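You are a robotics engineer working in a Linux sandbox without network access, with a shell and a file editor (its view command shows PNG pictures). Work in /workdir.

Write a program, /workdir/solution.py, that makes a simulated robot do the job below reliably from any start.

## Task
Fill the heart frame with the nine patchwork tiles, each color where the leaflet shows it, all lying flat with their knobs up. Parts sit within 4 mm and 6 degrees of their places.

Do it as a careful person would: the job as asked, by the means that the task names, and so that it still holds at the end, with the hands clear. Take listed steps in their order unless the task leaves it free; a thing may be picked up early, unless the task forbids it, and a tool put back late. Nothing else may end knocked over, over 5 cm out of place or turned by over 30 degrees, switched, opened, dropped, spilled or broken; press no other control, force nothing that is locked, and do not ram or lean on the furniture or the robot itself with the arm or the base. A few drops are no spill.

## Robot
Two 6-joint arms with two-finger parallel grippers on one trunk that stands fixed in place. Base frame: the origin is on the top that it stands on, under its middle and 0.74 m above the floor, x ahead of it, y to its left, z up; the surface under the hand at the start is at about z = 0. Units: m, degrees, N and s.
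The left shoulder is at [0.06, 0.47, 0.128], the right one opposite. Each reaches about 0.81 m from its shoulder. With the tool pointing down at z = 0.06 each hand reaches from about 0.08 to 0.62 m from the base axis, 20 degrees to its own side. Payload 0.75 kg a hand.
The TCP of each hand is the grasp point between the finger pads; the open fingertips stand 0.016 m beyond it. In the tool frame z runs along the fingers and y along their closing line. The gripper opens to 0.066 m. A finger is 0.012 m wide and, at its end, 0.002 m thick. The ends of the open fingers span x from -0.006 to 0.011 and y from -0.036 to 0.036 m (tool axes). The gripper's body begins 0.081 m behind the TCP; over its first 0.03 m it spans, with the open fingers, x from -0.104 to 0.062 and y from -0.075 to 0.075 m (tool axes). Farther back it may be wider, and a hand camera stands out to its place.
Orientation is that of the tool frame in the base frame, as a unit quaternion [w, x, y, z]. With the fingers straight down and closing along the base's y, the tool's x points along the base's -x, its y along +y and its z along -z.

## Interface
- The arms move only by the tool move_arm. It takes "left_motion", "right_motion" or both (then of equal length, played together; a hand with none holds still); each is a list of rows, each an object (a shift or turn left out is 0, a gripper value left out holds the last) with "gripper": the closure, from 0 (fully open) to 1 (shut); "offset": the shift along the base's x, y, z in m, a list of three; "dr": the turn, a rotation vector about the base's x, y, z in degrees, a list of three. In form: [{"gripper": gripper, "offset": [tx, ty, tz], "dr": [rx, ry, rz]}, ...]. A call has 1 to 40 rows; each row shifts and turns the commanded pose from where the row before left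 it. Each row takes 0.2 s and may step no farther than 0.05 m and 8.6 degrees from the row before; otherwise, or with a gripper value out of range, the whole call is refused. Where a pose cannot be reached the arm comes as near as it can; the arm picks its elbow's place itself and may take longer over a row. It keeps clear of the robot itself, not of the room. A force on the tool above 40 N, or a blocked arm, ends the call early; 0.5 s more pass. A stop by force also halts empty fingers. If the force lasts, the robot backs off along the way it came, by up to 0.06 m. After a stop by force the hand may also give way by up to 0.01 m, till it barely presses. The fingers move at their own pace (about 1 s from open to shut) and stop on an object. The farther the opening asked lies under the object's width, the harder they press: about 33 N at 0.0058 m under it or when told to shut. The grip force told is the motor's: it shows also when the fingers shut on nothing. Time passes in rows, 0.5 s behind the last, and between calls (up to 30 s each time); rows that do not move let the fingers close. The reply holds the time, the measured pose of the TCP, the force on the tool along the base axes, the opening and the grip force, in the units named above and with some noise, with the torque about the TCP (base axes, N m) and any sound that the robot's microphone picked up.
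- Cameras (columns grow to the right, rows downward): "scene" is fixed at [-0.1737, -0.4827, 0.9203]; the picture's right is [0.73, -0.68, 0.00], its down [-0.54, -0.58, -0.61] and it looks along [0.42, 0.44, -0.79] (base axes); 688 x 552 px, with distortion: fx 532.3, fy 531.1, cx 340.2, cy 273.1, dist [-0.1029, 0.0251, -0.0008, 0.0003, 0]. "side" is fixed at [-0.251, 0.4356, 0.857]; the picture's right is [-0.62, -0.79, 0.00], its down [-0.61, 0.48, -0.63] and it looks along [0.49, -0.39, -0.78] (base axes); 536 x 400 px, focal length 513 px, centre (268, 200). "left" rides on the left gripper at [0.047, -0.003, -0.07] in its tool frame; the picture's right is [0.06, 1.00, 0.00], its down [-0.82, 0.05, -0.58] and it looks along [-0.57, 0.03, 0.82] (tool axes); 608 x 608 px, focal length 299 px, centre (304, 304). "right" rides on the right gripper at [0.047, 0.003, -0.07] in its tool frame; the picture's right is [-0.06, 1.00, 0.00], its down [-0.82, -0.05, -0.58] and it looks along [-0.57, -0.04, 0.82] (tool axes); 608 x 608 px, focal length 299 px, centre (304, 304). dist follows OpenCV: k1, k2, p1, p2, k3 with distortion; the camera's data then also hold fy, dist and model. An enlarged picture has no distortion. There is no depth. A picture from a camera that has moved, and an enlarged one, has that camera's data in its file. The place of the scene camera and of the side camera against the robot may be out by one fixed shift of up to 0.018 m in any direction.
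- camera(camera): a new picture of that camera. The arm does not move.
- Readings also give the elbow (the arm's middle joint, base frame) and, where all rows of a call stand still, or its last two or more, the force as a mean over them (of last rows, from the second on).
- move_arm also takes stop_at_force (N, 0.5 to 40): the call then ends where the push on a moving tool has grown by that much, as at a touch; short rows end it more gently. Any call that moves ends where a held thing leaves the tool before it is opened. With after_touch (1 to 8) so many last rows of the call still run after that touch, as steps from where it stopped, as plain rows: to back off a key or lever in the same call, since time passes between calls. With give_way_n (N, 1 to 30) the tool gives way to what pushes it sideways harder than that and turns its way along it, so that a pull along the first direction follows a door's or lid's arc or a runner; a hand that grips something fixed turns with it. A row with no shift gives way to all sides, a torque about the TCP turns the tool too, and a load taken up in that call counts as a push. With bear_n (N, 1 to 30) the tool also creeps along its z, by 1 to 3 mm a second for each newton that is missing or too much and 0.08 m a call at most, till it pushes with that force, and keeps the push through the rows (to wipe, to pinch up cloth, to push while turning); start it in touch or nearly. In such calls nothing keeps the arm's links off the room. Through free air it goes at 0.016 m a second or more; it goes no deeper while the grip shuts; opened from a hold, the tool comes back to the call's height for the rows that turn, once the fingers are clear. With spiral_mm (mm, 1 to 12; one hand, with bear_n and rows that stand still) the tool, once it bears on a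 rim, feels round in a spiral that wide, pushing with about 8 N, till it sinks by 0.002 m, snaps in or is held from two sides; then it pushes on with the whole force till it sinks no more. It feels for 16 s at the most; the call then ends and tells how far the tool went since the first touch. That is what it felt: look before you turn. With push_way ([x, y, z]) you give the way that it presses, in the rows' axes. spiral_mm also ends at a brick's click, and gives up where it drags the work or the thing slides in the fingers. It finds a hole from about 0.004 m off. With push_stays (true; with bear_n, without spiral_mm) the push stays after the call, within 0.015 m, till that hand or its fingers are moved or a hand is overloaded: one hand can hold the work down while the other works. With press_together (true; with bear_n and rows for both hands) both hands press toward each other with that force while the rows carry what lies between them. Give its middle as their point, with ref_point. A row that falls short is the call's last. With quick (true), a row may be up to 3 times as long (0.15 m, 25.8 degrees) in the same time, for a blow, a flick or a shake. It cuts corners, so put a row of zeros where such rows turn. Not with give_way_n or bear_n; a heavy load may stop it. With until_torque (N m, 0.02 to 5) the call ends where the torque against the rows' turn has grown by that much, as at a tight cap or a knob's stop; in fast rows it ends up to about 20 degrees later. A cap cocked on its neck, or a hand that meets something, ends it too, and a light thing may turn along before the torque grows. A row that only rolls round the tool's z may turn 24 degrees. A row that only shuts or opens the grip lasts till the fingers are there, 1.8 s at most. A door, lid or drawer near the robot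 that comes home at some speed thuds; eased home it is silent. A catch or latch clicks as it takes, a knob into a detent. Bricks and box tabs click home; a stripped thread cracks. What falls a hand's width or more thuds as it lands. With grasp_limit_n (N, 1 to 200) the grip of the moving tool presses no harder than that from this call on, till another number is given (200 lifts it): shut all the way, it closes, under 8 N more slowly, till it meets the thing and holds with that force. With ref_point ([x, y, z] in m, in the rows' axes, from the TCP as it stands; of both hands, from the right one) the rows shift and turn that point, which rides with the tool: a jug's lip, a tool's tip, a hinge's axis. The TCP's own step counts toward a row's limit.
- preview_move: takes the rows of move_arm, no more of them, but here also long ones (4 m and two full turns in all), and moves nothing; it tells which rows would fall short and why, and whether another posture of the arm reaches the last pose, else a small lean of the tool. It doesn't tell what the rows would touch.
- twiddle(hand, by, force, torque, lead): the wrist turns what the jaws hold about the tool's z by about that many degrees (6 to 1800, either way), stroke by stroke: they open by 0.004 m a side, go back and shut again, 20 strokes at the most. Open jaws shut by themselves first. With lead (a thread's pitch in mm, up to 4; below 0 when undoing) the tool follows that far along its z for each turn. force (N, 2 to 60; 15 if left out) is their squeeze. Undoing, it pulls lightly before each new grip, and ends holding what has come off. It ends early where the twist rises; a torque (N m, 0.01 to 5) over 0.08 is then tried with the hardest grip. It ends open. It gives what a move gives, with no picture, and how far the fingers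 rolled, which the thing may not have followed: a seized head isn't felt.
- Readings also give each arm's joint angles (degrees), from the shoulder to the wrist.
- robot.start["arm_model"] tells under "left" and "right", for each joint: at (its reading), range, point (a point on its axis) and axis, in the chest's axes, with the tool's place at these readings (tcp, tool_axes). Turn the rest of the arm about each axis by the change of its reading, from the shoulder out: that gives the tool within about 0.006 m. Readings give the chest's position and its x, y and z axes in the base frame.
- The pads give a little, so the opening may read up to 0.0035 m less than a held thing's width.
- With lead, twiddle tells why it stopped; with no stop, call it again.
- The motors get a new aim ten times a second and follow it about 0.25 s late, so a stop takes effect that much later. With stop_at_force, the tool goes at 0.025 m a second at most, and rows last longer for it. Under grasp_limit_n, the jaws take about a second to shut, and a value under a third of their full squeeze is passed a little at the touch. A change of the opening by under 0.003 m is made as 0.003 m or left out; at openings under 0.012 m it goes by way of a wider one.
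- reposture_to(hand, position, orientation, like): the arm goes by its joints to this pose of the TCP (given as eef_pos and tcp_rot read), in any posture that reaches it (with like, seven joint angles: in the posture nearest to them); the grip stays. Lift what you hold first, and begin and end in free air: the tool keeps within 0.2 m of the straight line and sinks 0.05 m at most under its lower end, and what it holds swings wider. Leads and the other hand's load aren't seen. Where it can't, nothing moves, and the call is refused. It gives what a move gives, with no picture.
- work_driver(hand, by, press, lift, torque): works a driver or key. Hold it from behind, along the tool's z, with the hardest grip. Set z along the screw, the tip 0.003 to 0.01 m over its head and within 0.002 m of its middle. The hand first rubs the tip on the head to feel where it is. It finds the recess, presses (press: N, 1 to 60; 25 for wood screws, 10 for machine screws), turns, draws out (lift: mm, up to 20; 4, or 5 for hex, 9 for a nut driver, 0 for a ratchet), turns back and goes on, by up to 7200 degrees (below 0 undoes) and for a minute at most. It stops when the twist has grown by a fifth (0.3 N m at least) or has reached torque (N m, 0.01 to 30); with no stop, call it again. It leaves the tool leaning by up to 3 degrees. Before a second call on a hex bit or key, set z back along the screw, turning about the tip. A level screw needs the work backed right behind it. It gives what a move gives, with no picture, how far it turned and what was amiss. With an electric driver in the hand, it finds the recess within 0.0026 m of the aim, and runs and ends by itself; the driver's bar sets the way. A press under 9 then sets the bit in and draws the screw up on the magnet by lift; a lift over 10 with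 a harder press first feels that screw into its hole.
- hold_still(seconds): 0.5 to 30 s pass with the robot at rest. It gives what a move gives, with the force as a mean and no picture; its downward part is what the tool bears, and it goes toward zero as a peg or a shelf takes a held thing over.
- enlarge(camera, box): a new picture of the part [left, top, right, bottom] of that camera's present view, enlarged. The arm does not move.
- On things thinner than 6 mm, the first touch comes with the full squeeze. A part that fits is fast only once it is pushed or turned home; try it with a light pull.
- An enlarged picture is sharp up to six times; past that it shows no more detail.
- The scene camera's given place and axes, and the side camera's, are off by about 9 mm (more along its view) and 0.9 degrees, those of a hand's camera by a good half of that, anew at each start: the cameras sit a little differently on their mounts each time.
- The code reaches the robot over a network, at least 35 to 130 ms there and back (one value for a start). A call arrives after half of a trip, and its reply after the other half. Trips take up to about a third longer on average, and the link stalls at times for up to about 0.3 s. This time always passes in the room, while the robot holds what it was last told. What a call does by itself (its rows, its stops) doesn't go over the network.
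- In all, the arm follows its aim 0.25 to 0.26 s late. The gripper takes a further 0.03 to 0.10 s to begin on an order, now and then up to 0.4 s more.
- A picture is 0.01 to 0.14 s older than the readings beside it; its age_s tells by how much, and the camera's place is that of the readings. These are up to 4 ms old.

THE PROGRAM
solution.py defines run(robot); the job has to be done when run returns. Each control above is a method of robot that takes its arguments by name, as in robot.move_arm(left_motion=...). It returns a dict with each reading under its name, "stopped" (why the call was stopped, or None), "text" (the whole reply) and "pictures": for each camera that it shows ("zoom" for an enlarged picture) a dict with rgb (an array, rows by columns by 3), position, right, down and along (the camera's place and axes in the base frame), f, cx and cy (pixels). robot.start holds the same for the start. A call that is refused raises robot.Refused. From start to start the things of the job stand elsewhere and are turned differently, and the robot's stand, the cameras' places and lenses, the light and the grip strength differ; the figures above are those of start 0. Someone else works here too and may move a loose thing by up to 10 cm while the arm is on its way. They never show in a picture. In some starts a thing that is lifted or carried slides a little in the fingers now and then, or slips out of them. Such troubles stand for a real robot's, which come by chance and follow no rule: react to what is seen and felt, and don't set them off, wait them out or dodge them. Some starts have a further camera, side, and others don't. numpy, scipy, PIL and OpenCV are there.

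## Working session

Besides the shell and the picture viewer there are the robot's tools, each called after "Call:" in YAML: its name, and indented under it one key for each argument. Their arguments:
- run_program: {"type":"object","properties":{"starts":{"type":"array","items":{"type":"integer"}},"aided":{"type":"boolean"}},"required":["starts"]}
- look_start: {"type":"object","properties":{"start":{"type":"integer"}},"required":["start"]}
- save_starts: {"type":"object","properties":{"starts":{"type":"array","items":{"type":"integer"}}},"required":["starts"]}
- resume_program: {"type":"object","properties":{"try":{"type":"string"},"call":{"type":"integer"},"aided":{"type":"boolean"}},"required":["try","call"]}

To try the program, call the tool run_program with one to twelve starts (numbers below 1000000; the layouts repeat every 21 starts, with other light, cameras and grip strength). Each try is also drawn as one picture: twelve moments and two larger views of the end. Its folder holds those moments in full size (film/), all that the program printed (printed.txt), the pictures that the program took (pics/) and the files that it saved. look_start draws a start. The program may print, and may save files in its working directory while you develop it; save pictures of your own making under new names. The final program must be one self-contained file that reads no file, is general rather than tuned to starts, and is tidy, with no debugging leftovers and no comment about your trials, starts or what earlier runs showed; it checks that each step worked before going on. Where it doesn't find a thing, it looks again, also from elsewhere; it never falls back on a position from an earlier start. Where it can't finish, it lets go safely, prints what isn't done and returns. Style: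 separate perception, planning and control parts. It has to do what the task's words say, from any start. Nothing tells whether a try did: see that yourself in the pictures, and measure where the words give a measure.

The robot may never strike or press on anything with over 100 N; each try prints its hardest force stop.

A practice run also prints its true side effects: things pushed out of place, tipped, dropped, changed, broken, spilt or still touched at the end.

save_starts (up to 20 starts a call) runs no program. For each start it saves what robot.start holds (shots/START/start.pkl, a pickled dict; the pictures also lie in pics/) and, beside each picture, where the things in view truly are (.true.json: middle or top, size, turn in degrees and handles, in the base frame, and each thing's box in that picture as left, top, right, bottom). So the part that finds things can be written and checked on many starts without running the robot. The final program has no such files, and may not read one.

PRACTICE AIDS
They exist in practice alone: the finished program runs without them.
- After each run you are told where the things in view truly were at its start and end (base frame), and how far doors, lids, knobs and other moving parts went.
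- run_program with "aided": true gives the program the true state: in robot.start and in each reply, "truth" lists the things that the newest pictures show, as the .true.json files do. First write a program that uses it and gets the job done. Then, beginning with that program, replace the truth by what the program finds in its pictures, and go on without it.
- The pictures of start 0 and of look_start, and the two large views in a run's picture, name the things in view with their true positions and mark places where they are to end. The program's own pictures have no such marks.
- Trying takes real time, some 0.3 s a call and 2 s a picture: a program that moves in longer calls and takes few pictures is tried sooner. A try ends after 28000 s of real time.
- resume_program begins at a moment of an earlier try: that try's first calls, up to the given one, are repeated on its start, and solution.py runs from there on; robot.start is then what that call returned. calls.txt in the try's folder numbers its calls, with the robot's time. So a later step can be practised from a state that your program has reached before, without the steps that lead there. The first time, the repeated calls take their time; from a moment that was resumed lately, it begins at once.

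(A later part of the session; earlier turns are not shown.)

```bash
cd /workdir && ls -la . src dev runs && cat src/a_base.py
```

```text
.:
total 56
drwxr-xr-x  9 agent agent  4096 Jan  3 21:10 .
drwxr-xr-x 22 root  root   4096 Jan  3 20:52 ..
drwxr-xr-x  2 agent agent  4096 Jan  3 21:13 dev
drwxr-xr-x  2 agent agent  4096 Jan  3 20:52 pics
drwxr-xr-x 18 agent agent  4096 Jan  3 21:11 runs
drwxr-xr-x 22 agent agent  4096 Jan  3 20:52 shots
-rw-r--r--  1 agent agent 13712 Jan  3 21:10 solution.py
drwxr-xr-x  2 agent agent  4096 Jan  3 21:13 src
drwxr-xr-x  3 agent agent  4096 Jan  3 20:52 start0
drwxr-xr-x  2 agent agent  4096 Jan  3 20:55 tmp

dev:
total 68
drwxr-xr-x 2 agent agent 4096 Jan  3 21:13 .
drwxr-xr-x 9 agent agent 4096 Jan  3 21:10 ..
-rw-r--r-- 1 agent agent 1104 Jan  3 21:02 an2.py
-rw-r--r-- 1 agent agent 1736 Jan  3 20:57 exp1.py
-rw-r--r-- 1 agent agent 1161 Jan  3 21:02 exp2.py
-rw-r--r-- 1 agent agent  876 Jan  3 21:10 exp3.py
-rw-r--r-- 1 agent agent  854 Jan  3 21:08 fing.py
-rw-r--r-- 1 agent agent 3673 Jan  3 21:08 fing2.py
-rw-r--r-- 1 agent agent 1545 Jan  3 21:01 fitframe.py
-rw-r--r-- 1 agent agent 1278 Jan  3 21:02 fitframe2.py
-rw-r--r-- 1 agent agent 3010 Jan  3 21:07 fittile.py
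-rw-r--r-- 1 agent agent 3435 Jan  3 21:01 geo.py
-rw-r--r-- 1 agent agent 3321 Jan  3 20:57 kin0.py
-rw-r--r-- 1 agent agent 2103 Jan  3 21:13 lib.py
-rw-r--r-- 1 agent agent 1591 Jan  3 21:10 rec.py
-rw-r--r-- 1 agent agent 1970 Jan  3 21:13 t_survey.py
-rw-r--r-- 1 agent agent  935 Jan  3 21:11 u.py

runs:
total 72
drwxr-xr-x 18 agent agent 4096 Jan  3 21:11 .
drwxr-xr-x  9 agent agent 4096 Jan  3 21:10 ..
drwxr-xr-x  3 agent agent 4096 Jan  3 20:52 002_start1
drwxr-xr-x  2 agent agent 4096 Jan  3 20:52 003_start0
drwxr-xr-x  4 agent agent 4096 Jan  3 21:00 004_start0
drwxr-xr-x  4 agent agent 4096 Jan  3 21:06 005_start0
drwxr-xr-x  4 agent agent 4096 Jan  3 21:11 006_start1
drwxr-xr-x  4 agent agent 4096 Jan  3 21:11 006_start10
drwxr-xr-x  4 agent agent 4096 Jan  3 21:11 006_start11
drwxr-xr-x  4 agent agent 4096 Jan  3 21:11 006_start12
drwxr-xr-x  4 agent agent 4096 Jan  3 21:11 006_start13
drwxr-xr-x  4 agent agent 4096 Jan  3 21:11 006_start15
drwxr-xr-x  4 agent agent 4096 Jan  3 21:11 006_start18
drwxr-xr-x  4 agent agent 4096 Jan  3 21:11 006_start2
drwxr-xr-x  4 agent agent 4096 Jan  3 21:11 006_start3
drwxr-xr-x  4 agent agent 4096 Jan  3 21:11 006_start4
drwxr-xr-x  4 agent agent 4096 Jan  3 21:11 006_start6
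drwxr-xr-x  4 agent agent 4096 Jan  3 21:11 006_start8

src:
total 52
drwxr-xr-x 2 agent agent  4096 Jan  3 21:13 .
drwxr-xr-x 9 agent agent  4096 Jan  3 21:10 ..
-rw-r--r-- 1 agent agent 11245 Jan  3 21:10 a_base.py
-rw-r--r-- 1 agent agent 22970 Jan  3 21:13 b_vision.py
-rw-r--r-- 1 agent agent  6204 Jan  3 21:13 c_eyes.py
"""Fill the heart frame with the nine patchwork tiles as the leaflet shows them."""
import cv2
import numpy as np
from scipy.ndimage import maximum_filter1d, uniform_filter1d
from scipy.optimize import linprog
from scipy.spatial.transform import Rotation

MM = 0.001
DEG = np.pi / 180
SIDES = ("left", "right")
UP = np.array([0.0, 0.0, 1.0])
FINGERS_DOWN = np.diag([-1.0, 1.0, -1.0])


# ======================================================================================
# Geometry: poses are 4 x 4 matrices, small motions are (shift, turn) six-vectors
# ======================================================================================

def turn(vector):
    return cv2.Rodrigues(np.asarray(vector, float).reshape(3, 1))[0]


def turn_vector(matrix):
    return Rotation.from_matrix(matrix).as_rotvec()


def pose(place=(0, 0, 0), axes=None):
    result = np.eye(4)
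    result[:3, 3] = place
    if axes is not None:
        result[:3, :3] = axes
    return result


def flat_pose(x, y, z, yaw):
    return pose((x, y, z), turn(UP * yaw))


def motion_pose(motion):
    return pose(motion[:3], turn(motion[3:]))


def pose_motion(p):
    return np.r_[p[:3, 3], turn_vector(p[:3, :3])]


def inverse(p):
    return pose(-p[:3, :3].T @ p[:3, 3], p[:3, :3].T)


def apply(p, points):
    return points @ p[:3, :3].T + p[:3, 3]


def shifted(p, shift):
    return pose(p[:3, 3] + shift, p[:3, :3])


def blend(a, b, share):
    swing = turn_vector(b[:3, :3] @ a[:3, :3].T)
    return pose(a[:3, 3] + share * (b[:3, 3] - a[:3, 3]), turn(swing * share) @ a[:3, :3])


def adjoint(p):
    """Turns a small motion given in the axes of p into one given in the outer axes."""
    result = np.zeros((6, 6))
    result[:3, :3] = result[3:, 3:] = p[:3, :3]
    result[:3, 3:] = np.cross(p[:3, 3], p[:3, :3].T).T
    return result


def yaw_of(p):
    return np.arctan2(p[1, 0] - p[0, 1], p[0, 0] + p[1, 1])


def tilt_of(p):
    return np.arccos(np.clip(p[2, 2], -1, 1))


def unit(vectors):
    return vectors / np.maximum(np.linalg.norm(vectors, axis=-1, keepdims=True), 1e-12)


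def at_height(points, z):
    return np.c_[points, np.full(len(points), float(z))]


def spread(across, height, tilt, yaw):
    """Standard deviations of a pose, from millimetres and degrees."""
    return np.array([across * MM, across * MM, height * MM, tilt * DEG, tilt * DEG, yaw * DEG])


# ======================================================================================
# The kit: a heart made of a square and two half discs, cut into nine pieces.
# Frame axes: origin in the middle of the square at the height of the rim, x and y
# along the square's sides, away from the heart's tip.
# ======================================================================================

LOBE = 70 * MM
TILE_INSET = 0.5 * MM
TILE_CORNER = 1.0 * MM
TILE_THICKNESS = 8 * MM
KNOB_RADIUS = 8 * MM
KNOB_SHOULDER = 18 * MM
KNOB_HEIGHT = 21 * MM
RIM_INNER = 0.5 * MM
RIM_OUTER = 15.5 * MM
POCKET_DEPTH = 8.5 * MM
FRAME_WALL = 26 * MM
FRAME_HEIGHT = 29 * MM
BOARD_THICKNESS = 9 * MM
LOBE_CENTRES = np.array([[LOBE, 0.0], [0.0, LOBE]])
HEART_MIDDLE = np.array([7 * MM, 7 * MM, 0.0])


def sector(angle):
    arc = np.linspace(0, angle, round(angle / 3) + 1) * DEG
    return np.vstack([[0, 0], np.c_[np.cos(arc), np.sin(arc)]])


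def grid_points(half, step):
    ticks = np.arange(-round(half / step), round(half / step) + 1) * step
    return np.stack(np.meshgrid(ticks, ticks, indexing="ij"), axis=-1)


class Shape:
    """A convex outline about its centroid, where the knob stands."""

    def __init__(self, corners, inset=TILE_INSET):
        following = np.roll(corners, -1, axis=0)
        cross = corners[:, 0] * following[:, 1] - corners[:, 1] * following[:, 0]
        self.centroid = (corners + following).T @ cross / (3 * cross.sum())
        along = unit(following - corners)
        self.normals = np.c_[along[:, 1], -along[:, 0]]
        before = np.roll(self.normals, 1, axis=0)
        mitre = (before + self.normals) / (1 + (before * self.normals).sum(1))[:, None]
        self.corners = corners - self.centroid - inset * mitre
        self.core = self.corners - TILE_CORNER * mitre
        self.offsets = (self.corners * self.normals).sum(1)
        self.radius = np.linalg.norm(self.corners, axis=1).max()
        self.edge, self.edge_normals = self._edge_samples()
        grid = grid_points(self.radius, 3 * MM).reshape(-1, 2)
        clear_of_knob = np.linalg.norm(grid, axis=1) > KNOB_RADIUS + 3 * MM
        self.face = grid[(self.distance(grid) < -2.5 * MM) & clear_of_knob]

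    def _edge_samples(self):
        points, normals = [], []
        for a, b, normal in zip(self.core, np.roll(self.core, -1, axis=0), self.normals):
            count = max(1, round(np.linalg.norm(b - a) / (2.4 * MM)))
            for share in (np.arange(count) + 0.5) / count:
                points.append(a + share * (b - a) + TILE_CORNER * normal)
                normals.append(normal)
        return np.array(points), np.array(normals)

    def distance(self, points):
        """Signed distance from the outline, negative inside."""
        return (points[..., :2] @ self.normals.T - self.offsets).max(-1)


SHAPES = {name: Shape(np.array(corners, float) * LOBE) for name, corners in {
    "square": [(0, 0), (1, 0), (1, 1), (0, 1)],
    "trapezoid": [(0, -1), (1, -1), (1, 1), (0, 0)],
    "slanted": [(-1, 0), (0, 0), (1, 1), (0, 1)],
    "triangle": [(0, 0), (1, 1), (0, 1)],
    "quarter": sector(90),
    "wedge": sector(45),
}.items()}
SYMMETRY = {"square": 4, "slanted": 2}
KNOB = Shape(sector(360)[1:-1:6] * KNOB_RADIUS, inset=0)

# Each tile by its colour: its shape.
TILES = {"scarlet": "square", "white": "trapezoid", "teal": "slanted", "brown": "triangle",
         "pink": "quarter", "cream": "quarter", "red": "quarter",
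         "purple": "wedge", "green": "wedge"}


class Slot:
    """A piece's place in the frame, and the small shift from it that spares the most room."""

    def __init__(self, kind, origin, yaw, snug):
        self.kind = kind
        corner = flat_pose(origin[0] * LOBE, origin[1] * LOBE, TILE_THICKNESS - POCKET_DEPTH,
                           yaw * DEG)
        self.pose = corner @ pose(np.r_[SHAPES[kind].centroid, 0])
        self.snug = np.r_[snug, 0] * MM

    def poses(self):
        """The poses in which the tile fills the slot."""
        count = SYMMETRY.get(self.kind, 1)
        return [self.pose @ flat_pose(0, 0, 0, 2 * np.pi * k / count) for k in range(count)]


# In the order of the leaflet's steps: the middle, the quarters, the wedges.
SLOTS = [Slot("square", (-1, -1), 0, (-0.8, -0.8)),
         Slot("trapezoid", (0, 0), 0, (-1.4, -0.8)),
         Slot("slanted", (0, 0), 0, (-1.2, -1.4)),
         Slot("triangle", (-1, 0), 0, (-0.8, -1.5)),
         Slot("quarter", (0, 1), 90, (-0.7, -0.4)),
         Slot("quarter", (0, 1), 0, (0.2, -0.4)),
         Slot("quarter", (1, 0), 0, (-0.8, 0.8)),
         Slot("wedge", (1, 0), -90, (-1.8, -0.6)),
         Slot("wedge", (1, 0), -45, (-0.6, 0.2))]


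def tile_shape(tile):
    return SHAPES[TILES[tile]]


def heart_distance(points):
    """Signed distance from the heart's outline, negative inside."""
    x, y = points[..., 0], points[..., 1]

    def half(along, across):
        beyond = np.stack([-along - LOBE, np.abs(across) - LOBE])
        box = np.linalg.norm(np.maximum(beyond, 0), axis=0) + np.minimum(beyond.max(0), 0)
        return np.where(along > LOBE, np.hypot(along - LOBE, across) - LOBE, box)

    return np.minimum(half(x, y), half(y, x))


def heart_outline(step=3 * MM):
    """Points along the heart's outline and its outward normals there."""
    run = np.arange(-LOBE + step, LOBE, step)
    arc = np.arange(-90 * DEG, 76 * DEG, step / LOBE)
    radial = np.c_[np.cos(arc), np.sin(arc)]
    points = np.vstack([np.c_[run, np.full(len(run), -LOBE)], LOBE_CENTRES[0] + LOBE * radial])
    normals = np.vstack([np.tile([0.0, -1.0], (len(run), 1)), radial])
    return np.vstack([points, points[:, ::-1]]), np.vstack([normals, normals[:, ::-1]])


HEART, HEART_NORMALS = heart_outline()


# ======================================================================================
# The robot's build
# ======================================================================================

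FINGERTIP = np.array([1 * MM, 0.0, 16 * MM])
FULL_OPENING = 66 * MM
# A finger's outline as its camera sees it, in tool axes, y counted from the pad.
FINGER_OUTLINE = np.array([[-27.3, 6.6, -50], [-3.94, -0.1, 16], [6, -0.1, 16], [6, 1.67, 16],
                           [13.3, 18, -20], [16.4, 24.8, -35], [21, 42, -37],
                           [-27.3, 90, -50]]) * MM


class Linkage:
    """An arm's kinematics. Angles: waist, shoulder, elbow, forearm roll, wrist, tool roll."""

    def __init__(self, start, side):
        model = start["arm_model"][side]
        chest = pose(start["chest position"], np.array(start["chest axes"]).T)
        points = apply(chest, np.array(model["point"] + [model["tcp"]]))
        self.shoulder = points[1]
        self.lengths = np.linalg.norm(np.diff(points[[1, 3, 5, 7]], axis=0), axis=1)
        moving = [0, 1, 3, 4, 5, 6]
        now = self.angles(pose(points[7], chest[:3, :3] @ np.array(model["tool_axes"]).T))
        zero = (now - np.array(model["at"])[moving] * DEG) * [0, 1, 1, 0, 1, 0]
        self.limits = np.array(model["range"])[moving] * DEG + zero[:, None]

    def angles(self, tool):
        """Joint angles for a tool pose; beyond reach the elbow comes out straight."""
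        upper, fore, hand = self.lengths
        wrist = tool[:3, 3] - hand * tool[:3, 2] - self.shoulder
        waist = np.arctan2(wrist[1], wrist[0])
        elbow = np.arccos(np.clip((wrist @ wrist - upper**2 - fore**2) / (2 * upper * fore), -1, 1))
        shoulder = (np.arctan2(np.hypot(*wrist[:2]), wrist[2])
                    - np.arctan2(fore * np.sin(elbow), upper + fore * np.cos(elbow)))
        rest = (turn(UP * waist) @ turn([0, shoulder + elbow, 0])).T @ tool[:3, :3]
        return np.array([waist, shoulder, elbow, np.arctan2(rest[1, 2], rest[0, 2]),
                         np.arccos(np.clip(rest[2, 2], -1, 1)),
                         np.arctan2(rest[2, 1], -rest[2, 0])])

    def chain(self, angles):
        """The tool's pose, and a point on and the direction of each joint's axis."""
        upper, fore, hand = self.lengths
        link = pose(self.shoulder)
        points, axes = [], []
        for angle, axis, length in zip(angles, (2, 1, 1, 2, 1, 2), (0, upper, fore, 0, hand, 0)):
            points.append(link[:3, 3])
            axes.append(link[:3, axis])
            swing = turn(np.eye(3)[axis] * angle)
            link = link @ pose(swing[:, 2] * length, swing)
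        return link, np.array(points), np.array(axes)

    def tool(self, angles):
        return self.chain(angles)[0]

    def reaches(self, angles, margin=6 * DEG):
        inside = (angles > self.limits[:, 0] + margin) & (angles < self.limits[:, 1] - margin)
        return bool(inside.all() and angles[2] > 18 * DEG + 2 * margin)


def read_tool(reply, side):
    w, x, y, z = reply[side + "_tcp_rot"]
    return pose(reply[side + "_eef_pos"], Rotation.from_quat([x, y, z, w]).as_matrix())
```

```bash
cd /workdir && cat src/b_vision.py
```

```text
# ======================================================================================
# Perception 1: pictures, and fitting a known outline to their edges
# ======================================================================================

def camera_pose(data):
    axes = np.array([data["right"], data["down"], data["along"]]).T
    return pose(data["position"], Rotation.from_matrix(axes).as_matrix())


def chroma(rgb):
    """Red and blue against green, free of brightness."""
    return (rgb[..., [0, 2]] - rgb[..., [1]]) / (rgb.sum(-1, keepdims=True) + 6)


class Picture:
    """A hand camera's picture, whole or enlarged."""

    def __init__(self, data, side, opening):
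        self.side = side
        self.opening = opening
        self.camera = camera_pose(data)
        self.rgb = cv2.GaussianBlur(np.asarray(data["rgb"], np.float32), (0, 0), 0.6)
        self.size = np.array(self.rgb.shape[1::-1])
        self.focal = data["f"]
        self.centre = np.array([data["cx"], data["cy"]]) - 0.5
        self.covered = np.zeros(self.rgb.shape[:2], np.uint8)

    def project(self, points):
        return self.focal * points[..., :2] / np.maximum(points[..., 2:], MM) + self.centre

    def colours(self, pixels, method=cv2.INTER_LINEAR):
        grid = np.float32(pixels).reshape(len(pixels), -1, 2)
        values = cv2.remap(self.rgb, grid, None, method, borderMode=cv2.BORDER_REPLICATE)
        return np.maximum(values, 0).reshape(pixels.shape[:-1] + (3,))

    def shows(self, pixels):
        """Which pixels lie in the picture and are not covered by the fingers."""
        inside = ((pixels > 3) & (pixels < self.size - 4)).all(-1)
        index = np.clip(pixels, 0, self.size - 1).astype(int)
        return inside & (self.covered[index[..., 1], index[..., 0]] == 0)

    def cover_fingers(self, tool_view):
        for outline in finger_outlines(self.opening):
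            polygon = np.int32(np.round(self.project(apply(tool_view, outline))))
            cv2.fillPoly(self.covered, [polygon], 1)
            cv2.polylines(self.covered, [polygon], True, 1, 11)


class Edges:
    """Samples along a model's edges. Inward points to the face whose colour is known;
    on_face tells if that face borders the edge; doubt is added uncertainty in pixels."""

    def __init__(self):
        self.table = np.zeros((0, 12))

    def add(self, points, along, inward, on_face=True, main=False, doubt=0.0):
        rows = np.zeros((len(points), 12))
        rows[:, :3], rows[:, 3:6], rows[:, 6:9] = points, along, inward
        rows[:, 9], rows[:, 10], rows[:, 11] = on_face, main, doubt
        self.table = np.vstack([self.table, rows])

    def add_wall(self, outline, normals, depth, eye, focal):
        """The upper edge of an upright wall, and its foot where the eye sees the wall."""
        top, outward = at_height(outline, 0), at_height(normals, 0)
        along = np.cross(UP, outward)
        sight = eye - top
        width = focal * depth * (sight * outward).sum(1) / (sight**2).sum(1)
        wide = width > 3.5
        self.add(top, along, -outward, main=True, doubt=np.where(wide, 0, width.clip(0) / 2))
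        self.add(top[wide] - depth * UP, along[wide], UP, on_face=False)

    def keep(self, chosen):
        self.table = self.table[chosen]

    points = property(lambda self: self.table[:, :3])
    along = property(lambda self: self.table[:, 3:6])
    inward = property(lambda self: self.table[:, 6:9])
    on_face = property(lambda self: self.table[:, 9] > 0)
    main = property(lambda self: self.table[:, 10] > 0)
    doubt = property(lambda self: self.table[:, 11])


class TileModel:
    def __init__(self, shape):
        self.shape = shape
        self.face = at_height(shape.face, 0)

    def edges(self, eye, focal):
        edges = Edges()
        edges.add_wall(self.shape.edge, self.shape.edge_normals, TILE_THICKNESS, eye, focal)
        angles = np.arange(0, 360, 15) * DEG
        radial = np.c_[np.cos(angles), np.sin(angles), 0 * angles]
        facing = (radial @ eye - KNOB_RADIUS) / max(eye[2], MM)
        for chosen, height in ((facing > 0.1, 0), ((facing < 0) & (facing > -0.9), KNOB_SHOULDER)):
            ring = radial[chosen]
            edges.add(ring * KNOB_RADIUS + height * UP, np.cross(UP, ring), ring,
                      doubt=0.4 * MM * focal / np.linalg.norm(eye))
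        return edges


class FrameModel:
    face = np.vstack([at_height(HEART + HEART_NORMALS * d * MM, 0) for d in (5, 11)])

    @staticmethod
    def edges(eye, focal):
        edges = Edges()
        edges.add_wall(HEART + HEART_NORMALS * RIM_INNER, -HEART_NORMALS, POCKET_DEPTH, eye, focal)
        outer = HEART + HEART_NORMALS * RIM_OUTER
        real = heart_distance(outer) > RIM_OUTER - 0.01 * MM
        edges.add_wall(outer[real], HEART_NORMALS[real], FRAME_WALL, eye, focal)
        return edges


def finger_outlines(opening):
    return [(FINGER_OUTLINE + [0, opening / 2, 0]) * [1, sign, 1] for sign in (1, -1)]


class FingersModel:
    def __init__(self, opening):
        self.outlines = finger_outlines(opening)
        self.face = np.vstack([np.linspace(0.7 * o[4] + 0.3 * o[1], 0.7 * o[0] + 0.3 * o[1], 24)[4:-4]
                               for o in self.outlines])

    def edges(self, eye, focal):
        edges = Edges()
        for outline, sign in zip(self.outlines, (1, -1)):
            for first, count, inward in ((0, 24, sign), (1, 8, sign), (3, 24, -sign)):
                a, b = outline[first], outline[first + 1]
                edges.add(np.linspace(a, b, count + 2)[1:-1], unit(b - a), [0, inward, 0], main=True)
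        return edges


class Fit:
    """A pose correction with its information, the share of the outline that was in view,
    the share of that which lay on an edge, and the colour of the face."""

    def __init__(self, motion=None, information=None, seen=0.0, match=0.0, colour=None):
        self.motion, self.information = motion, information
        self.seen, self.match, self.colour = seen, match, colour


def edge_candidates(picture, pixels, normals, reach, on_face, face_colours):
    """For each sample the best few edges along its normal: offsets in pixels and scores."""
    steps = np.arange(-reach - 3, reach + 3.25, 0.5)
    line = pixels[:, None] + steps[None, :, None] * normals[:, None]
    sideways = (normals[:, ::-1] * [1, -1])[:, None]
    profile = np.mean([picture.colours(line + k * sideways, cv2.INTER_CUBIC)
                       for k in (-2, -1, 0, 1, 2)], axis=0)
    slope = np.linalg.norm(np.gradient(profile, 0.5, axis=1), axis=2)
    contrast = slope / (profile.mean(2) + 25)

    inner = np.roll(profile, -5, axis=1)
    face_chroma = chroma(face_colours)
    scatter = np.linalg.inv(2 * np.cov(face_chroma.T) + 0.02**2 * np.eye(2))
    off_colour = chroma(inner) - np.median(face_chroma, axis=0)
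    unlike = np.einsum("nsi,ij,nsj->ns", off_colour, scatter, off_colour)
    darker = np.log((np.median(face_colours.mean(1)) + 15) / (inner.mean(2) + 15))
    unlike = np.where(on_face[:, None], unlike + (darker / 0.25)**2,
                      unlike / 6 + (np.minimum(darker, 0) / 0.25)**2)
    score = contrast / (contrast + 0.05) * (0.3 + 0.7 / (1 + (unlike / 6)**2))
    score *= (slope >= maximum_filter1d(slope, 3, axis=1)) & (contrast > 0.018)
    score[:, np.abs(steps) > reach] = 0

    best = np.argsort(-score, axis=1)[:, :6].clip(1, len(steps) - 2)
    low, mid, high = (np.take_along_axis(slope, best + k, 1) for k in (-1, 0, 1))
    fine = np.clip(0.25 * (low - high) / np.minimum(low - 2 * mid + high, -1e-6), -0.25, 0.25)
    return steps[best] + fine, np.take_along_axis(score, best, 1)


def best_alignment(jacobian, offsets, scores, noise, doubt, prior, starts, widths):
    """Pulls each start onto the edge candidates while the tolerance narrows; keeps the best."""
    motions = starts
    for width in widths:
        miss = offsets[None] - (motions @ jacobian.T)[:, :, None]
        support = scores * np.exp(-0.5 * miss**2 / (width**2 + doubt[:, None]**2))
        chosen = offsets[np.arange(len(offsets)), support.argmax(2)]
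        support = support.max(2)
        weighted = (support / (noise**2 + width**2))[:, :, None] * jacobian
        information = weighted.transpose(0, 2, 1) @ jacobian
        pull = (weighted * chosen[:, :, None]).sum(1)
        motions = np.linalg.solve(information + prior, pull[:, :, None])[:, :, 0]
    best = np.argmax(0.4 * support.sum(1) - 0.5 * ((motions @ prior) * motions).sum(1))
    return motions[best], information[best], support[best]


def fit_outline(picture, model, view, covariance, hidden=None):
    """Fits a model to the picture's edges. View is its expected pose in camera axes,
    covariance the uncertainty of that, hidden(view, points) tells what other things cover."""
    random = np.random.default_rng(0)
    prior, root = np.linalg.inv(covariance), np.linalg.cholesky(covariance)
    motion = np.zeros(6)
    for widest, tries in ((60, 96), (14, 32), (5, 8), (3, 1)):
        now = view @ motion_pose(motion)

        def visible(points):
            shown = picture.shows(picture.project(apply(now, points)))
            return shown & ~hidden(now, points) if hidden and shown.any() else shown

        edges = model.edges(inverse(now)[:3, 3], picture.focal)
        whole = edges.main.sum()
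        edges.keep(visible(edges.points))
        face = model.face[visible(model.face)]
        if edges.main.sum() < 10 or len(face) < 8:
            return Fit()
        face_colours = picture.colours(picture.project(apply(now, face)))
        pixels = picture.project(apply(now, edges.points))

        def flow(direction):
            return (picture.project(apply(now, edges.points + 1e-5 * direction)) - pixels) / 1e-5

        normals = unit(flow(edges.along))[:, ::-1] * [1, -1]
        normals *= np.where((flow(edges.inward) * normals).sum(1) < 0, -1, 1)[:, None]
        shift = np.stack([(flow(axis) * normals).sum(1) for axis in np.eye(3)], axis=1)
        jacobian = np.c_[shift, np.cross(edges.points, shift)]
        unsure = np.percentile(np.linalg.norm(jacobian @ root, axis=1), 80)
        reach = round(np.clip(3.5 * unsure + 2, 3, widest))
        offsets, scores = edge_candidates(picture, pixels, normals, reach, edges.on_face, face_colours)
        scatter = random.normal(size=(tries, 6)) @ root.T * min(1.3, reach / (2.5 * unsure))
        scatter[0] = 0
        noise = np.sqrt(1 + (0.25 * MM * np.linalg.norm(shift, axis=1))**2 + (3 * edges.doubt)**2)
        motion, information, support = best_alignment(
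            jacobian, offsets + (jacobian @ motion)[:, None], scores, noise, edges.doubt, prior,
            motion + scatter, np.r_[np.geomspace(max(reach / 6, 1), 0.7, 8), 0.7])
    return Fit(motion, information, edges.main.sum() / whole, np.mean(support[edges.main] > 0.15),
               np.median(face_colours, axis=0))


def pierces(shape, low, high, points, eye):
    """Which sight lines from points to the eye pass through an upright prism."""
    normals = np.vstack([at_height(shape.normals, 0), UP, -UP])
    room = np.r_[shape.offsets, high, -low] - points @ normals.T
    speed = (eye - points) @ normals.T
    crossing = room / np.where(np.abs(speed) < 1e-9, 1e-9, speed)
    enter = np.where(speed < 0, crossing, 0).max(1)
    leave = np.where(speed < 0, 1, crossing).min(1)
    return leave > np.maximum(enter, 0) + 0.01


def behind_rim(points, eye):
    """Which points, in frame axes, the frame's wall hides from the eye."""
    share = -points[:, 2:] / np.maximum(eye[2] - points[:, 2:], MM)
    at_rim = heart_distance(points + share * (eye - points))
    inside = heart_distance(points) < RIM_OUTER / 2
    return (points[:, 2] < -3 * MM) & np.where(inside, at_rim > RIM_INNER, at_rim < RIM_OUTER)


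# ======================================================================================
# Perception 2: finding things by colour and shape in a view from above
# ======================================================================================

BOARD_COLOUR = np.array([85.0, 95.0, 108.0])
# Chroma and log brightness against the board, and how far the chroma may stray.
PALETTE = {
    "scarlet": (0.44, 0.04, 0.15, 0.07), "red": (0.49, 0.04, -0.2, 0.06),
    "pink": (0.16, 0.05, 0.45, 0.03), "purple": (0.13, 0.23, 0.05, 0.04),
    "green": (-0.12, -0.15, 0.05, 0.04), "teal": (-0.2, 0.0, 0.1, 0.04),
    "brown": (0.17, -0.09, -0.15, 0.025), "cream": (0.022, -0.06, 0.6, 0.014),
    "white": (0.005, 0.0, 0.7, 0.014), "board": (-0.035, 0.045, 0.0, 0.014),
    "table": (0.069, -0.102, 0.25, 0.014), "floor": (0.05, -0.085, 0.5, 0.014),
    "dark": (0.0, 0.0, -0.9, 0.04),
}
TWINS = {"scarlet": "red", "red": "scarlet"}
WORK_AREA = np.array([[0.0, -0.6], [0.7, 0.6]])
CELL = 2.5 * MM


def colour_misfit(rgb, name):
    """How many standard deviations white-balanced colours lie from a palette colour."""
    red, blue, brightness, stray = PALETTE[name]
    lighter = np.log((rgb.mean(-1) + 2) / BOARD_COLOUR.mean()) - brightness
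    return np.sqrt(((chroma(rgb) - [red, blue])**2).sum(-1) / stray**2 + (lighter / 0.25)**2)


def colour_shares(rgb):
    """How likely each palette colour is, for white-balanced colours."""
    odds = {name: (1 + colour_misfit(rgb, name)**2 / 8)**-5 / PALETTE[name][3] for name in PALETTE}
    total = sum(odds.values()) + 0.01
    return {name: value / total for name, value in odds.items()}


class TopView:
    """A picture laid onto a level plane."""

    def __init__(self, picture, camera, height):
        xs, ys = (np.arange(low, high, CELL) for low, high in WORK_AREA.T)
        points = np.stack(np.meshgrid(xs, ys, [height], indexing="ij"), axis=-1)[:, :, 0]
        pixels = picture.project(apply(inverse(camera), points))
        steep = unit(camera[:3, 3] - points)[..., 2] > np.cos(52 * DEG)
        valid = picture.shows(pixels) & steep
        left, top, wide, tall = cv2.boundingRect(np.uint8(valid))
        crop = np.s_[top:top + max(tall, 2), left:left + max(wide, 2)]
        self.points, self.valid = points[crop], valid[crop]
        self.rgb = picture.colours(pixels[crop])
        self.shares = {}

    def board_colour(self):
        """The board is the bluest of the large surfaces. None if too little of it shows."""
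        rgb = self.rgb[self.valid]
        if len(rgb) < 2000:
            return None
        tint = chroma(rgb)
        blueness = np.where(np.abs(tint.sum(1)) < 0.07, tint[:, 1] - tint[:, 0], -1)
        counts, bounds = np.histogram(blueness, np.arange(-0.02, 0.22, 0.005))
        usual = bounds[uniform_filter1d(counts.astype(float), 5).argmax()]
        board = rgb[np.abs(blueness - usual) < 0.02]
        return np.median(board, axis=0) if len(board) > 0.15 * len(rgb) else None

    def classify(self, balance):
        self.shares = colour_shares(self.rgb * balance)

    def candidates(self, colour, distance, radius, angles, count=3):
        """Best places for a figure of that colour, given by its signed distance function."""
        share = self.shares[colour] + self.shares.get(TWINS.get(colour), 0)
        if (share[self.valid] > 0.5).sum() < 80:
            return []
        share = np.float32(np.where(self.valid, share, 0.2))
        grid = grid_points(radius + 8 * MM, CELL)
        best, best_angle = np.zeros_like(share), np.zeros_like(share)
        for angle in angles:
            away = distance(grid @ turn(UP * angle)[:2, :2])
            inside, around = away < 0, (away > MM) & (away < 8 * MM)
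            kernel = np.float32(inside / inside.sum() - around / around.sum())
            score = cv2.filter2D(share, -1, kernel, borderType=cv2.BORDER_CONSTANT)
            best_angle[score > best] = angle
            best = np.maximum(best, score)
        found = []
        while len(found) < count and best.max() > 0.3:
            peak = np.unravel_index(best.argmax(), best.shape)
            found.append(flat_pose(*self.points[peak], float(best_angle[peak])))
            best[np.linalg.norm(self.points - self.points[peak], axis=-1) < 25 * MM] = 0
        return found


# ======================================================================================
# Perception 3: what is believed about the arms' errors and the things' poses
# ======================================================================================

FRAME = "frame"
LEAFLET = "leaflet"


class Belief:
    """A Kalman filter. An arm's errors: its stand, its joints' zeros and their sag under
    weight, a rest that changes with posture, and its camera's seat. A thing's pose is kept
    relative to what carries it: the room (None), the frame or a hand."""

    STAND, ZERO, SAG, REST, SEAT = (slice(k, k + 6) for k in range(0, 30, 6))
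    REST_SPREAD = spread(0.8, 0.8, 0.2, 0.2)
    ARM_SPREAD = np.r_[spread(2, 2, 0.3, 0.3), np.full(6, 1.5 * DEG), np.full(6, 0.3 * DEG),
                       REST_SPREAD, spread(5, 5, 0.5, 0.5)]

    def __init__(self, start, linkages):
        self.linkages = linkages
        self.read = {side: read_tool(start, side) for side in SIDES}
        self.seats = {side: inverse(self.read[side]) @ camera_pose(start["pictures"][side])
                      for side in SIDES}
        self.errors = {side: np.zeros(30) for side in SIDES}
        self.carrier, self.local = {}, {}
        things = [FRAME, LEAFLET, *TILES]
        self.block = {side: slice(30 * k, 30 * k + 30) for k, side in enumerate(SIDES)}
        self.block.update({name: slice(60 + 6 * k, 66 + 6 * k) for k, name in enumerate(things)})
        self.covariance = np.diag(np.r_[self.ARM_SPREAD, self.ARM_SPREAD, np.ones(6 * len(things))]**2)

    def knows(self, name):
        return name in self.local

    def _true_tool(self, side, read):
        """The tool's true pose for a reading, and its change with the arm's errors."""
        linkage, error = self.linkages[side], self.errors[side]
        angles = linkage.angles(read)
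        exact, points, axes = linkage.chain(angles)
        masses = np.array([points[2], points[4], (points[4] + points[5]) / 2])
        levers = np.cross(masses[None] - points[:, None], -UP)
        load = 8 * np.einsum("jmk,jk,jm->j", levers, axes, np.arange(6)[:, None] < [2, 3, 5])
        bent, points, axes = linkage.chain(angles + error[self.ZERO] + error[self.SAG] * load)
        shoulder = pose(linkage.shoulder)
        tool = (shoulder @ motion_pose(error[self.STAND]) @ inverse(shoulder)
                @ bent @ inverse(exact) @ read @ motion_pose(error[self.REST]))
        joints = np.c_[np.cross(points, axes), axes].T
        return tool, np.c_[adjoint(shoulder), joints, joints * load, adjoint(tool), np.zeros((6, 6))]

    def _chain(self, name):
        """A hand's or thing's pose in the room, and its change with the filter's state."""
        if name is None:
            return np.eye(4), np.zeros((6, len(self.covariance)))
        outer, change = self._chain(self.carrier.get(name))
        if name in SIDES:
            whole, change[:, self.block[name]] = self._true_tool(name, self.read[name])
        else:
            whole = outer @ self.local[name]
            change[:, self.block[name]] = adjoint(whole)
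        return whole, change

    def pose(self, name, within=None):
        return inverse(self._chain(within)[0]) @ self._chain(name)[0]

    def seat(self, side):
        return self.seats[side] @ motion_pose(self.errors[side][self.SEAT])

    def camera(self, side):
        return self.pose(side) @ self.seat(side)

    def reading_for(self, side, tool):
        """What the arm will read when its tool truly has that pose."""
        read = tool
        for _ in range(4):
            read = read @ inverse(self._true_tool(side, read)[0]) @ tool
        return read

    def note_reading(self, side, read):
        linkage = self.linkages[side]
        travel = np.linalg.norm(linkage.angles(read) - linkage.angles(self.read[side]))
        kept = np.exp(-travel / (60 * DEG) - 0.002)
        rest = np.arange(len(self.covariance))[self.block[side]][self.REST]
        self.errors[side][self.REST] *= kept
        self.covariance[rest] *= kept
        self.covariance[:, rest] *= kept
        self.covariance[rest, rest] += (1 - kept**2) * self.REST_SPREAD**2
        self.read[side] = read

    def view(self, side, name):
        """A thing's pose in a camera's axes, and its change with the filter's state."""
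        tool, camera_change = self._chain(side)
        camera = tool @ self.seat(side)
        camera_change[:, self.block[side]][:, self.SEAT] = adjoint(camera)
        thing, change = self._chain(name)
        return inverse(camera) @ thing, adjoint(inverse(thing)) @ (change - camera_change)

    def uncertainty(self, change):
        return change @ self.covariance @ change.T + np.diag(spread(0.03, 0.03, 0.02, 0.02)**2)

    def absorb(self, change, motion, information):
        """Takes in a view's fitted correction, which already weighs the view's uncertainty."""
        expected = self.uncertainty(change)
        prior = np.linalg.inv(expected)
        gain = self.covariance @ change.T @ prior
        step = gain @ motion
        self.covariance -= gain @ (expected - np.linalg.inv(prior + information)) @ gain.T
        self.covariance = (self.covariance + self.covariance.T) / 2
        for side in SIDES:
            self.errors[side] += step[self.block[side]]
        for name in self.local:
            self.local[name] = self.local[name] @ motion_pose(step[self.block[name]])

    def introduce(self, name, local, deviation, carrier=None):
        block = self.block[name]
        self.carrier[name], self.local[name] = carrier, local
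        self.covariance[block] = 0
        self.covariance[:, block] = 0
        self.loosen(name, deviation)

    def loosen(self, name, deviation):
        block = self.block[name]
        self.covariance[block, block] += np.diag(deviation**2)

    def hand_over(self, name, carrier):
        """Lets another carrier take the thing along from where it is."""
        thing, change = self._chain(name)
        outer, outer_change = self._chain(carrier)
        mapping = np.eye(len(self.covariance))
        mapping[self.block[name]] = adjoint(inverse(thing)) @ (change - outer_change)
        self.covariance = mapping @ self.covariance @ mapping.T
        self.carrier[name], self.local[name] = carrier, inverse(outer) @ thing

    def forget(self, name):
        for rider in self.riders(name):
            self.forget(rider)
        self.local.pop(name, None)
        self.carrier.pop(name, None)

    def riders(self, carrier):
        return [name for name in TILES if self.knows(name) and self.carrier[name] == carrier]

    def snapshot(self):
        errors = {side: error.copy() for side, error in self.errors.items()}
        return errors, dict(self.carrier), dict(self.local), self.covariance.copy()

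    def restore(self, snapshot):
        self.errors, self.carrier, self.local, self.covariance = snapshot
```

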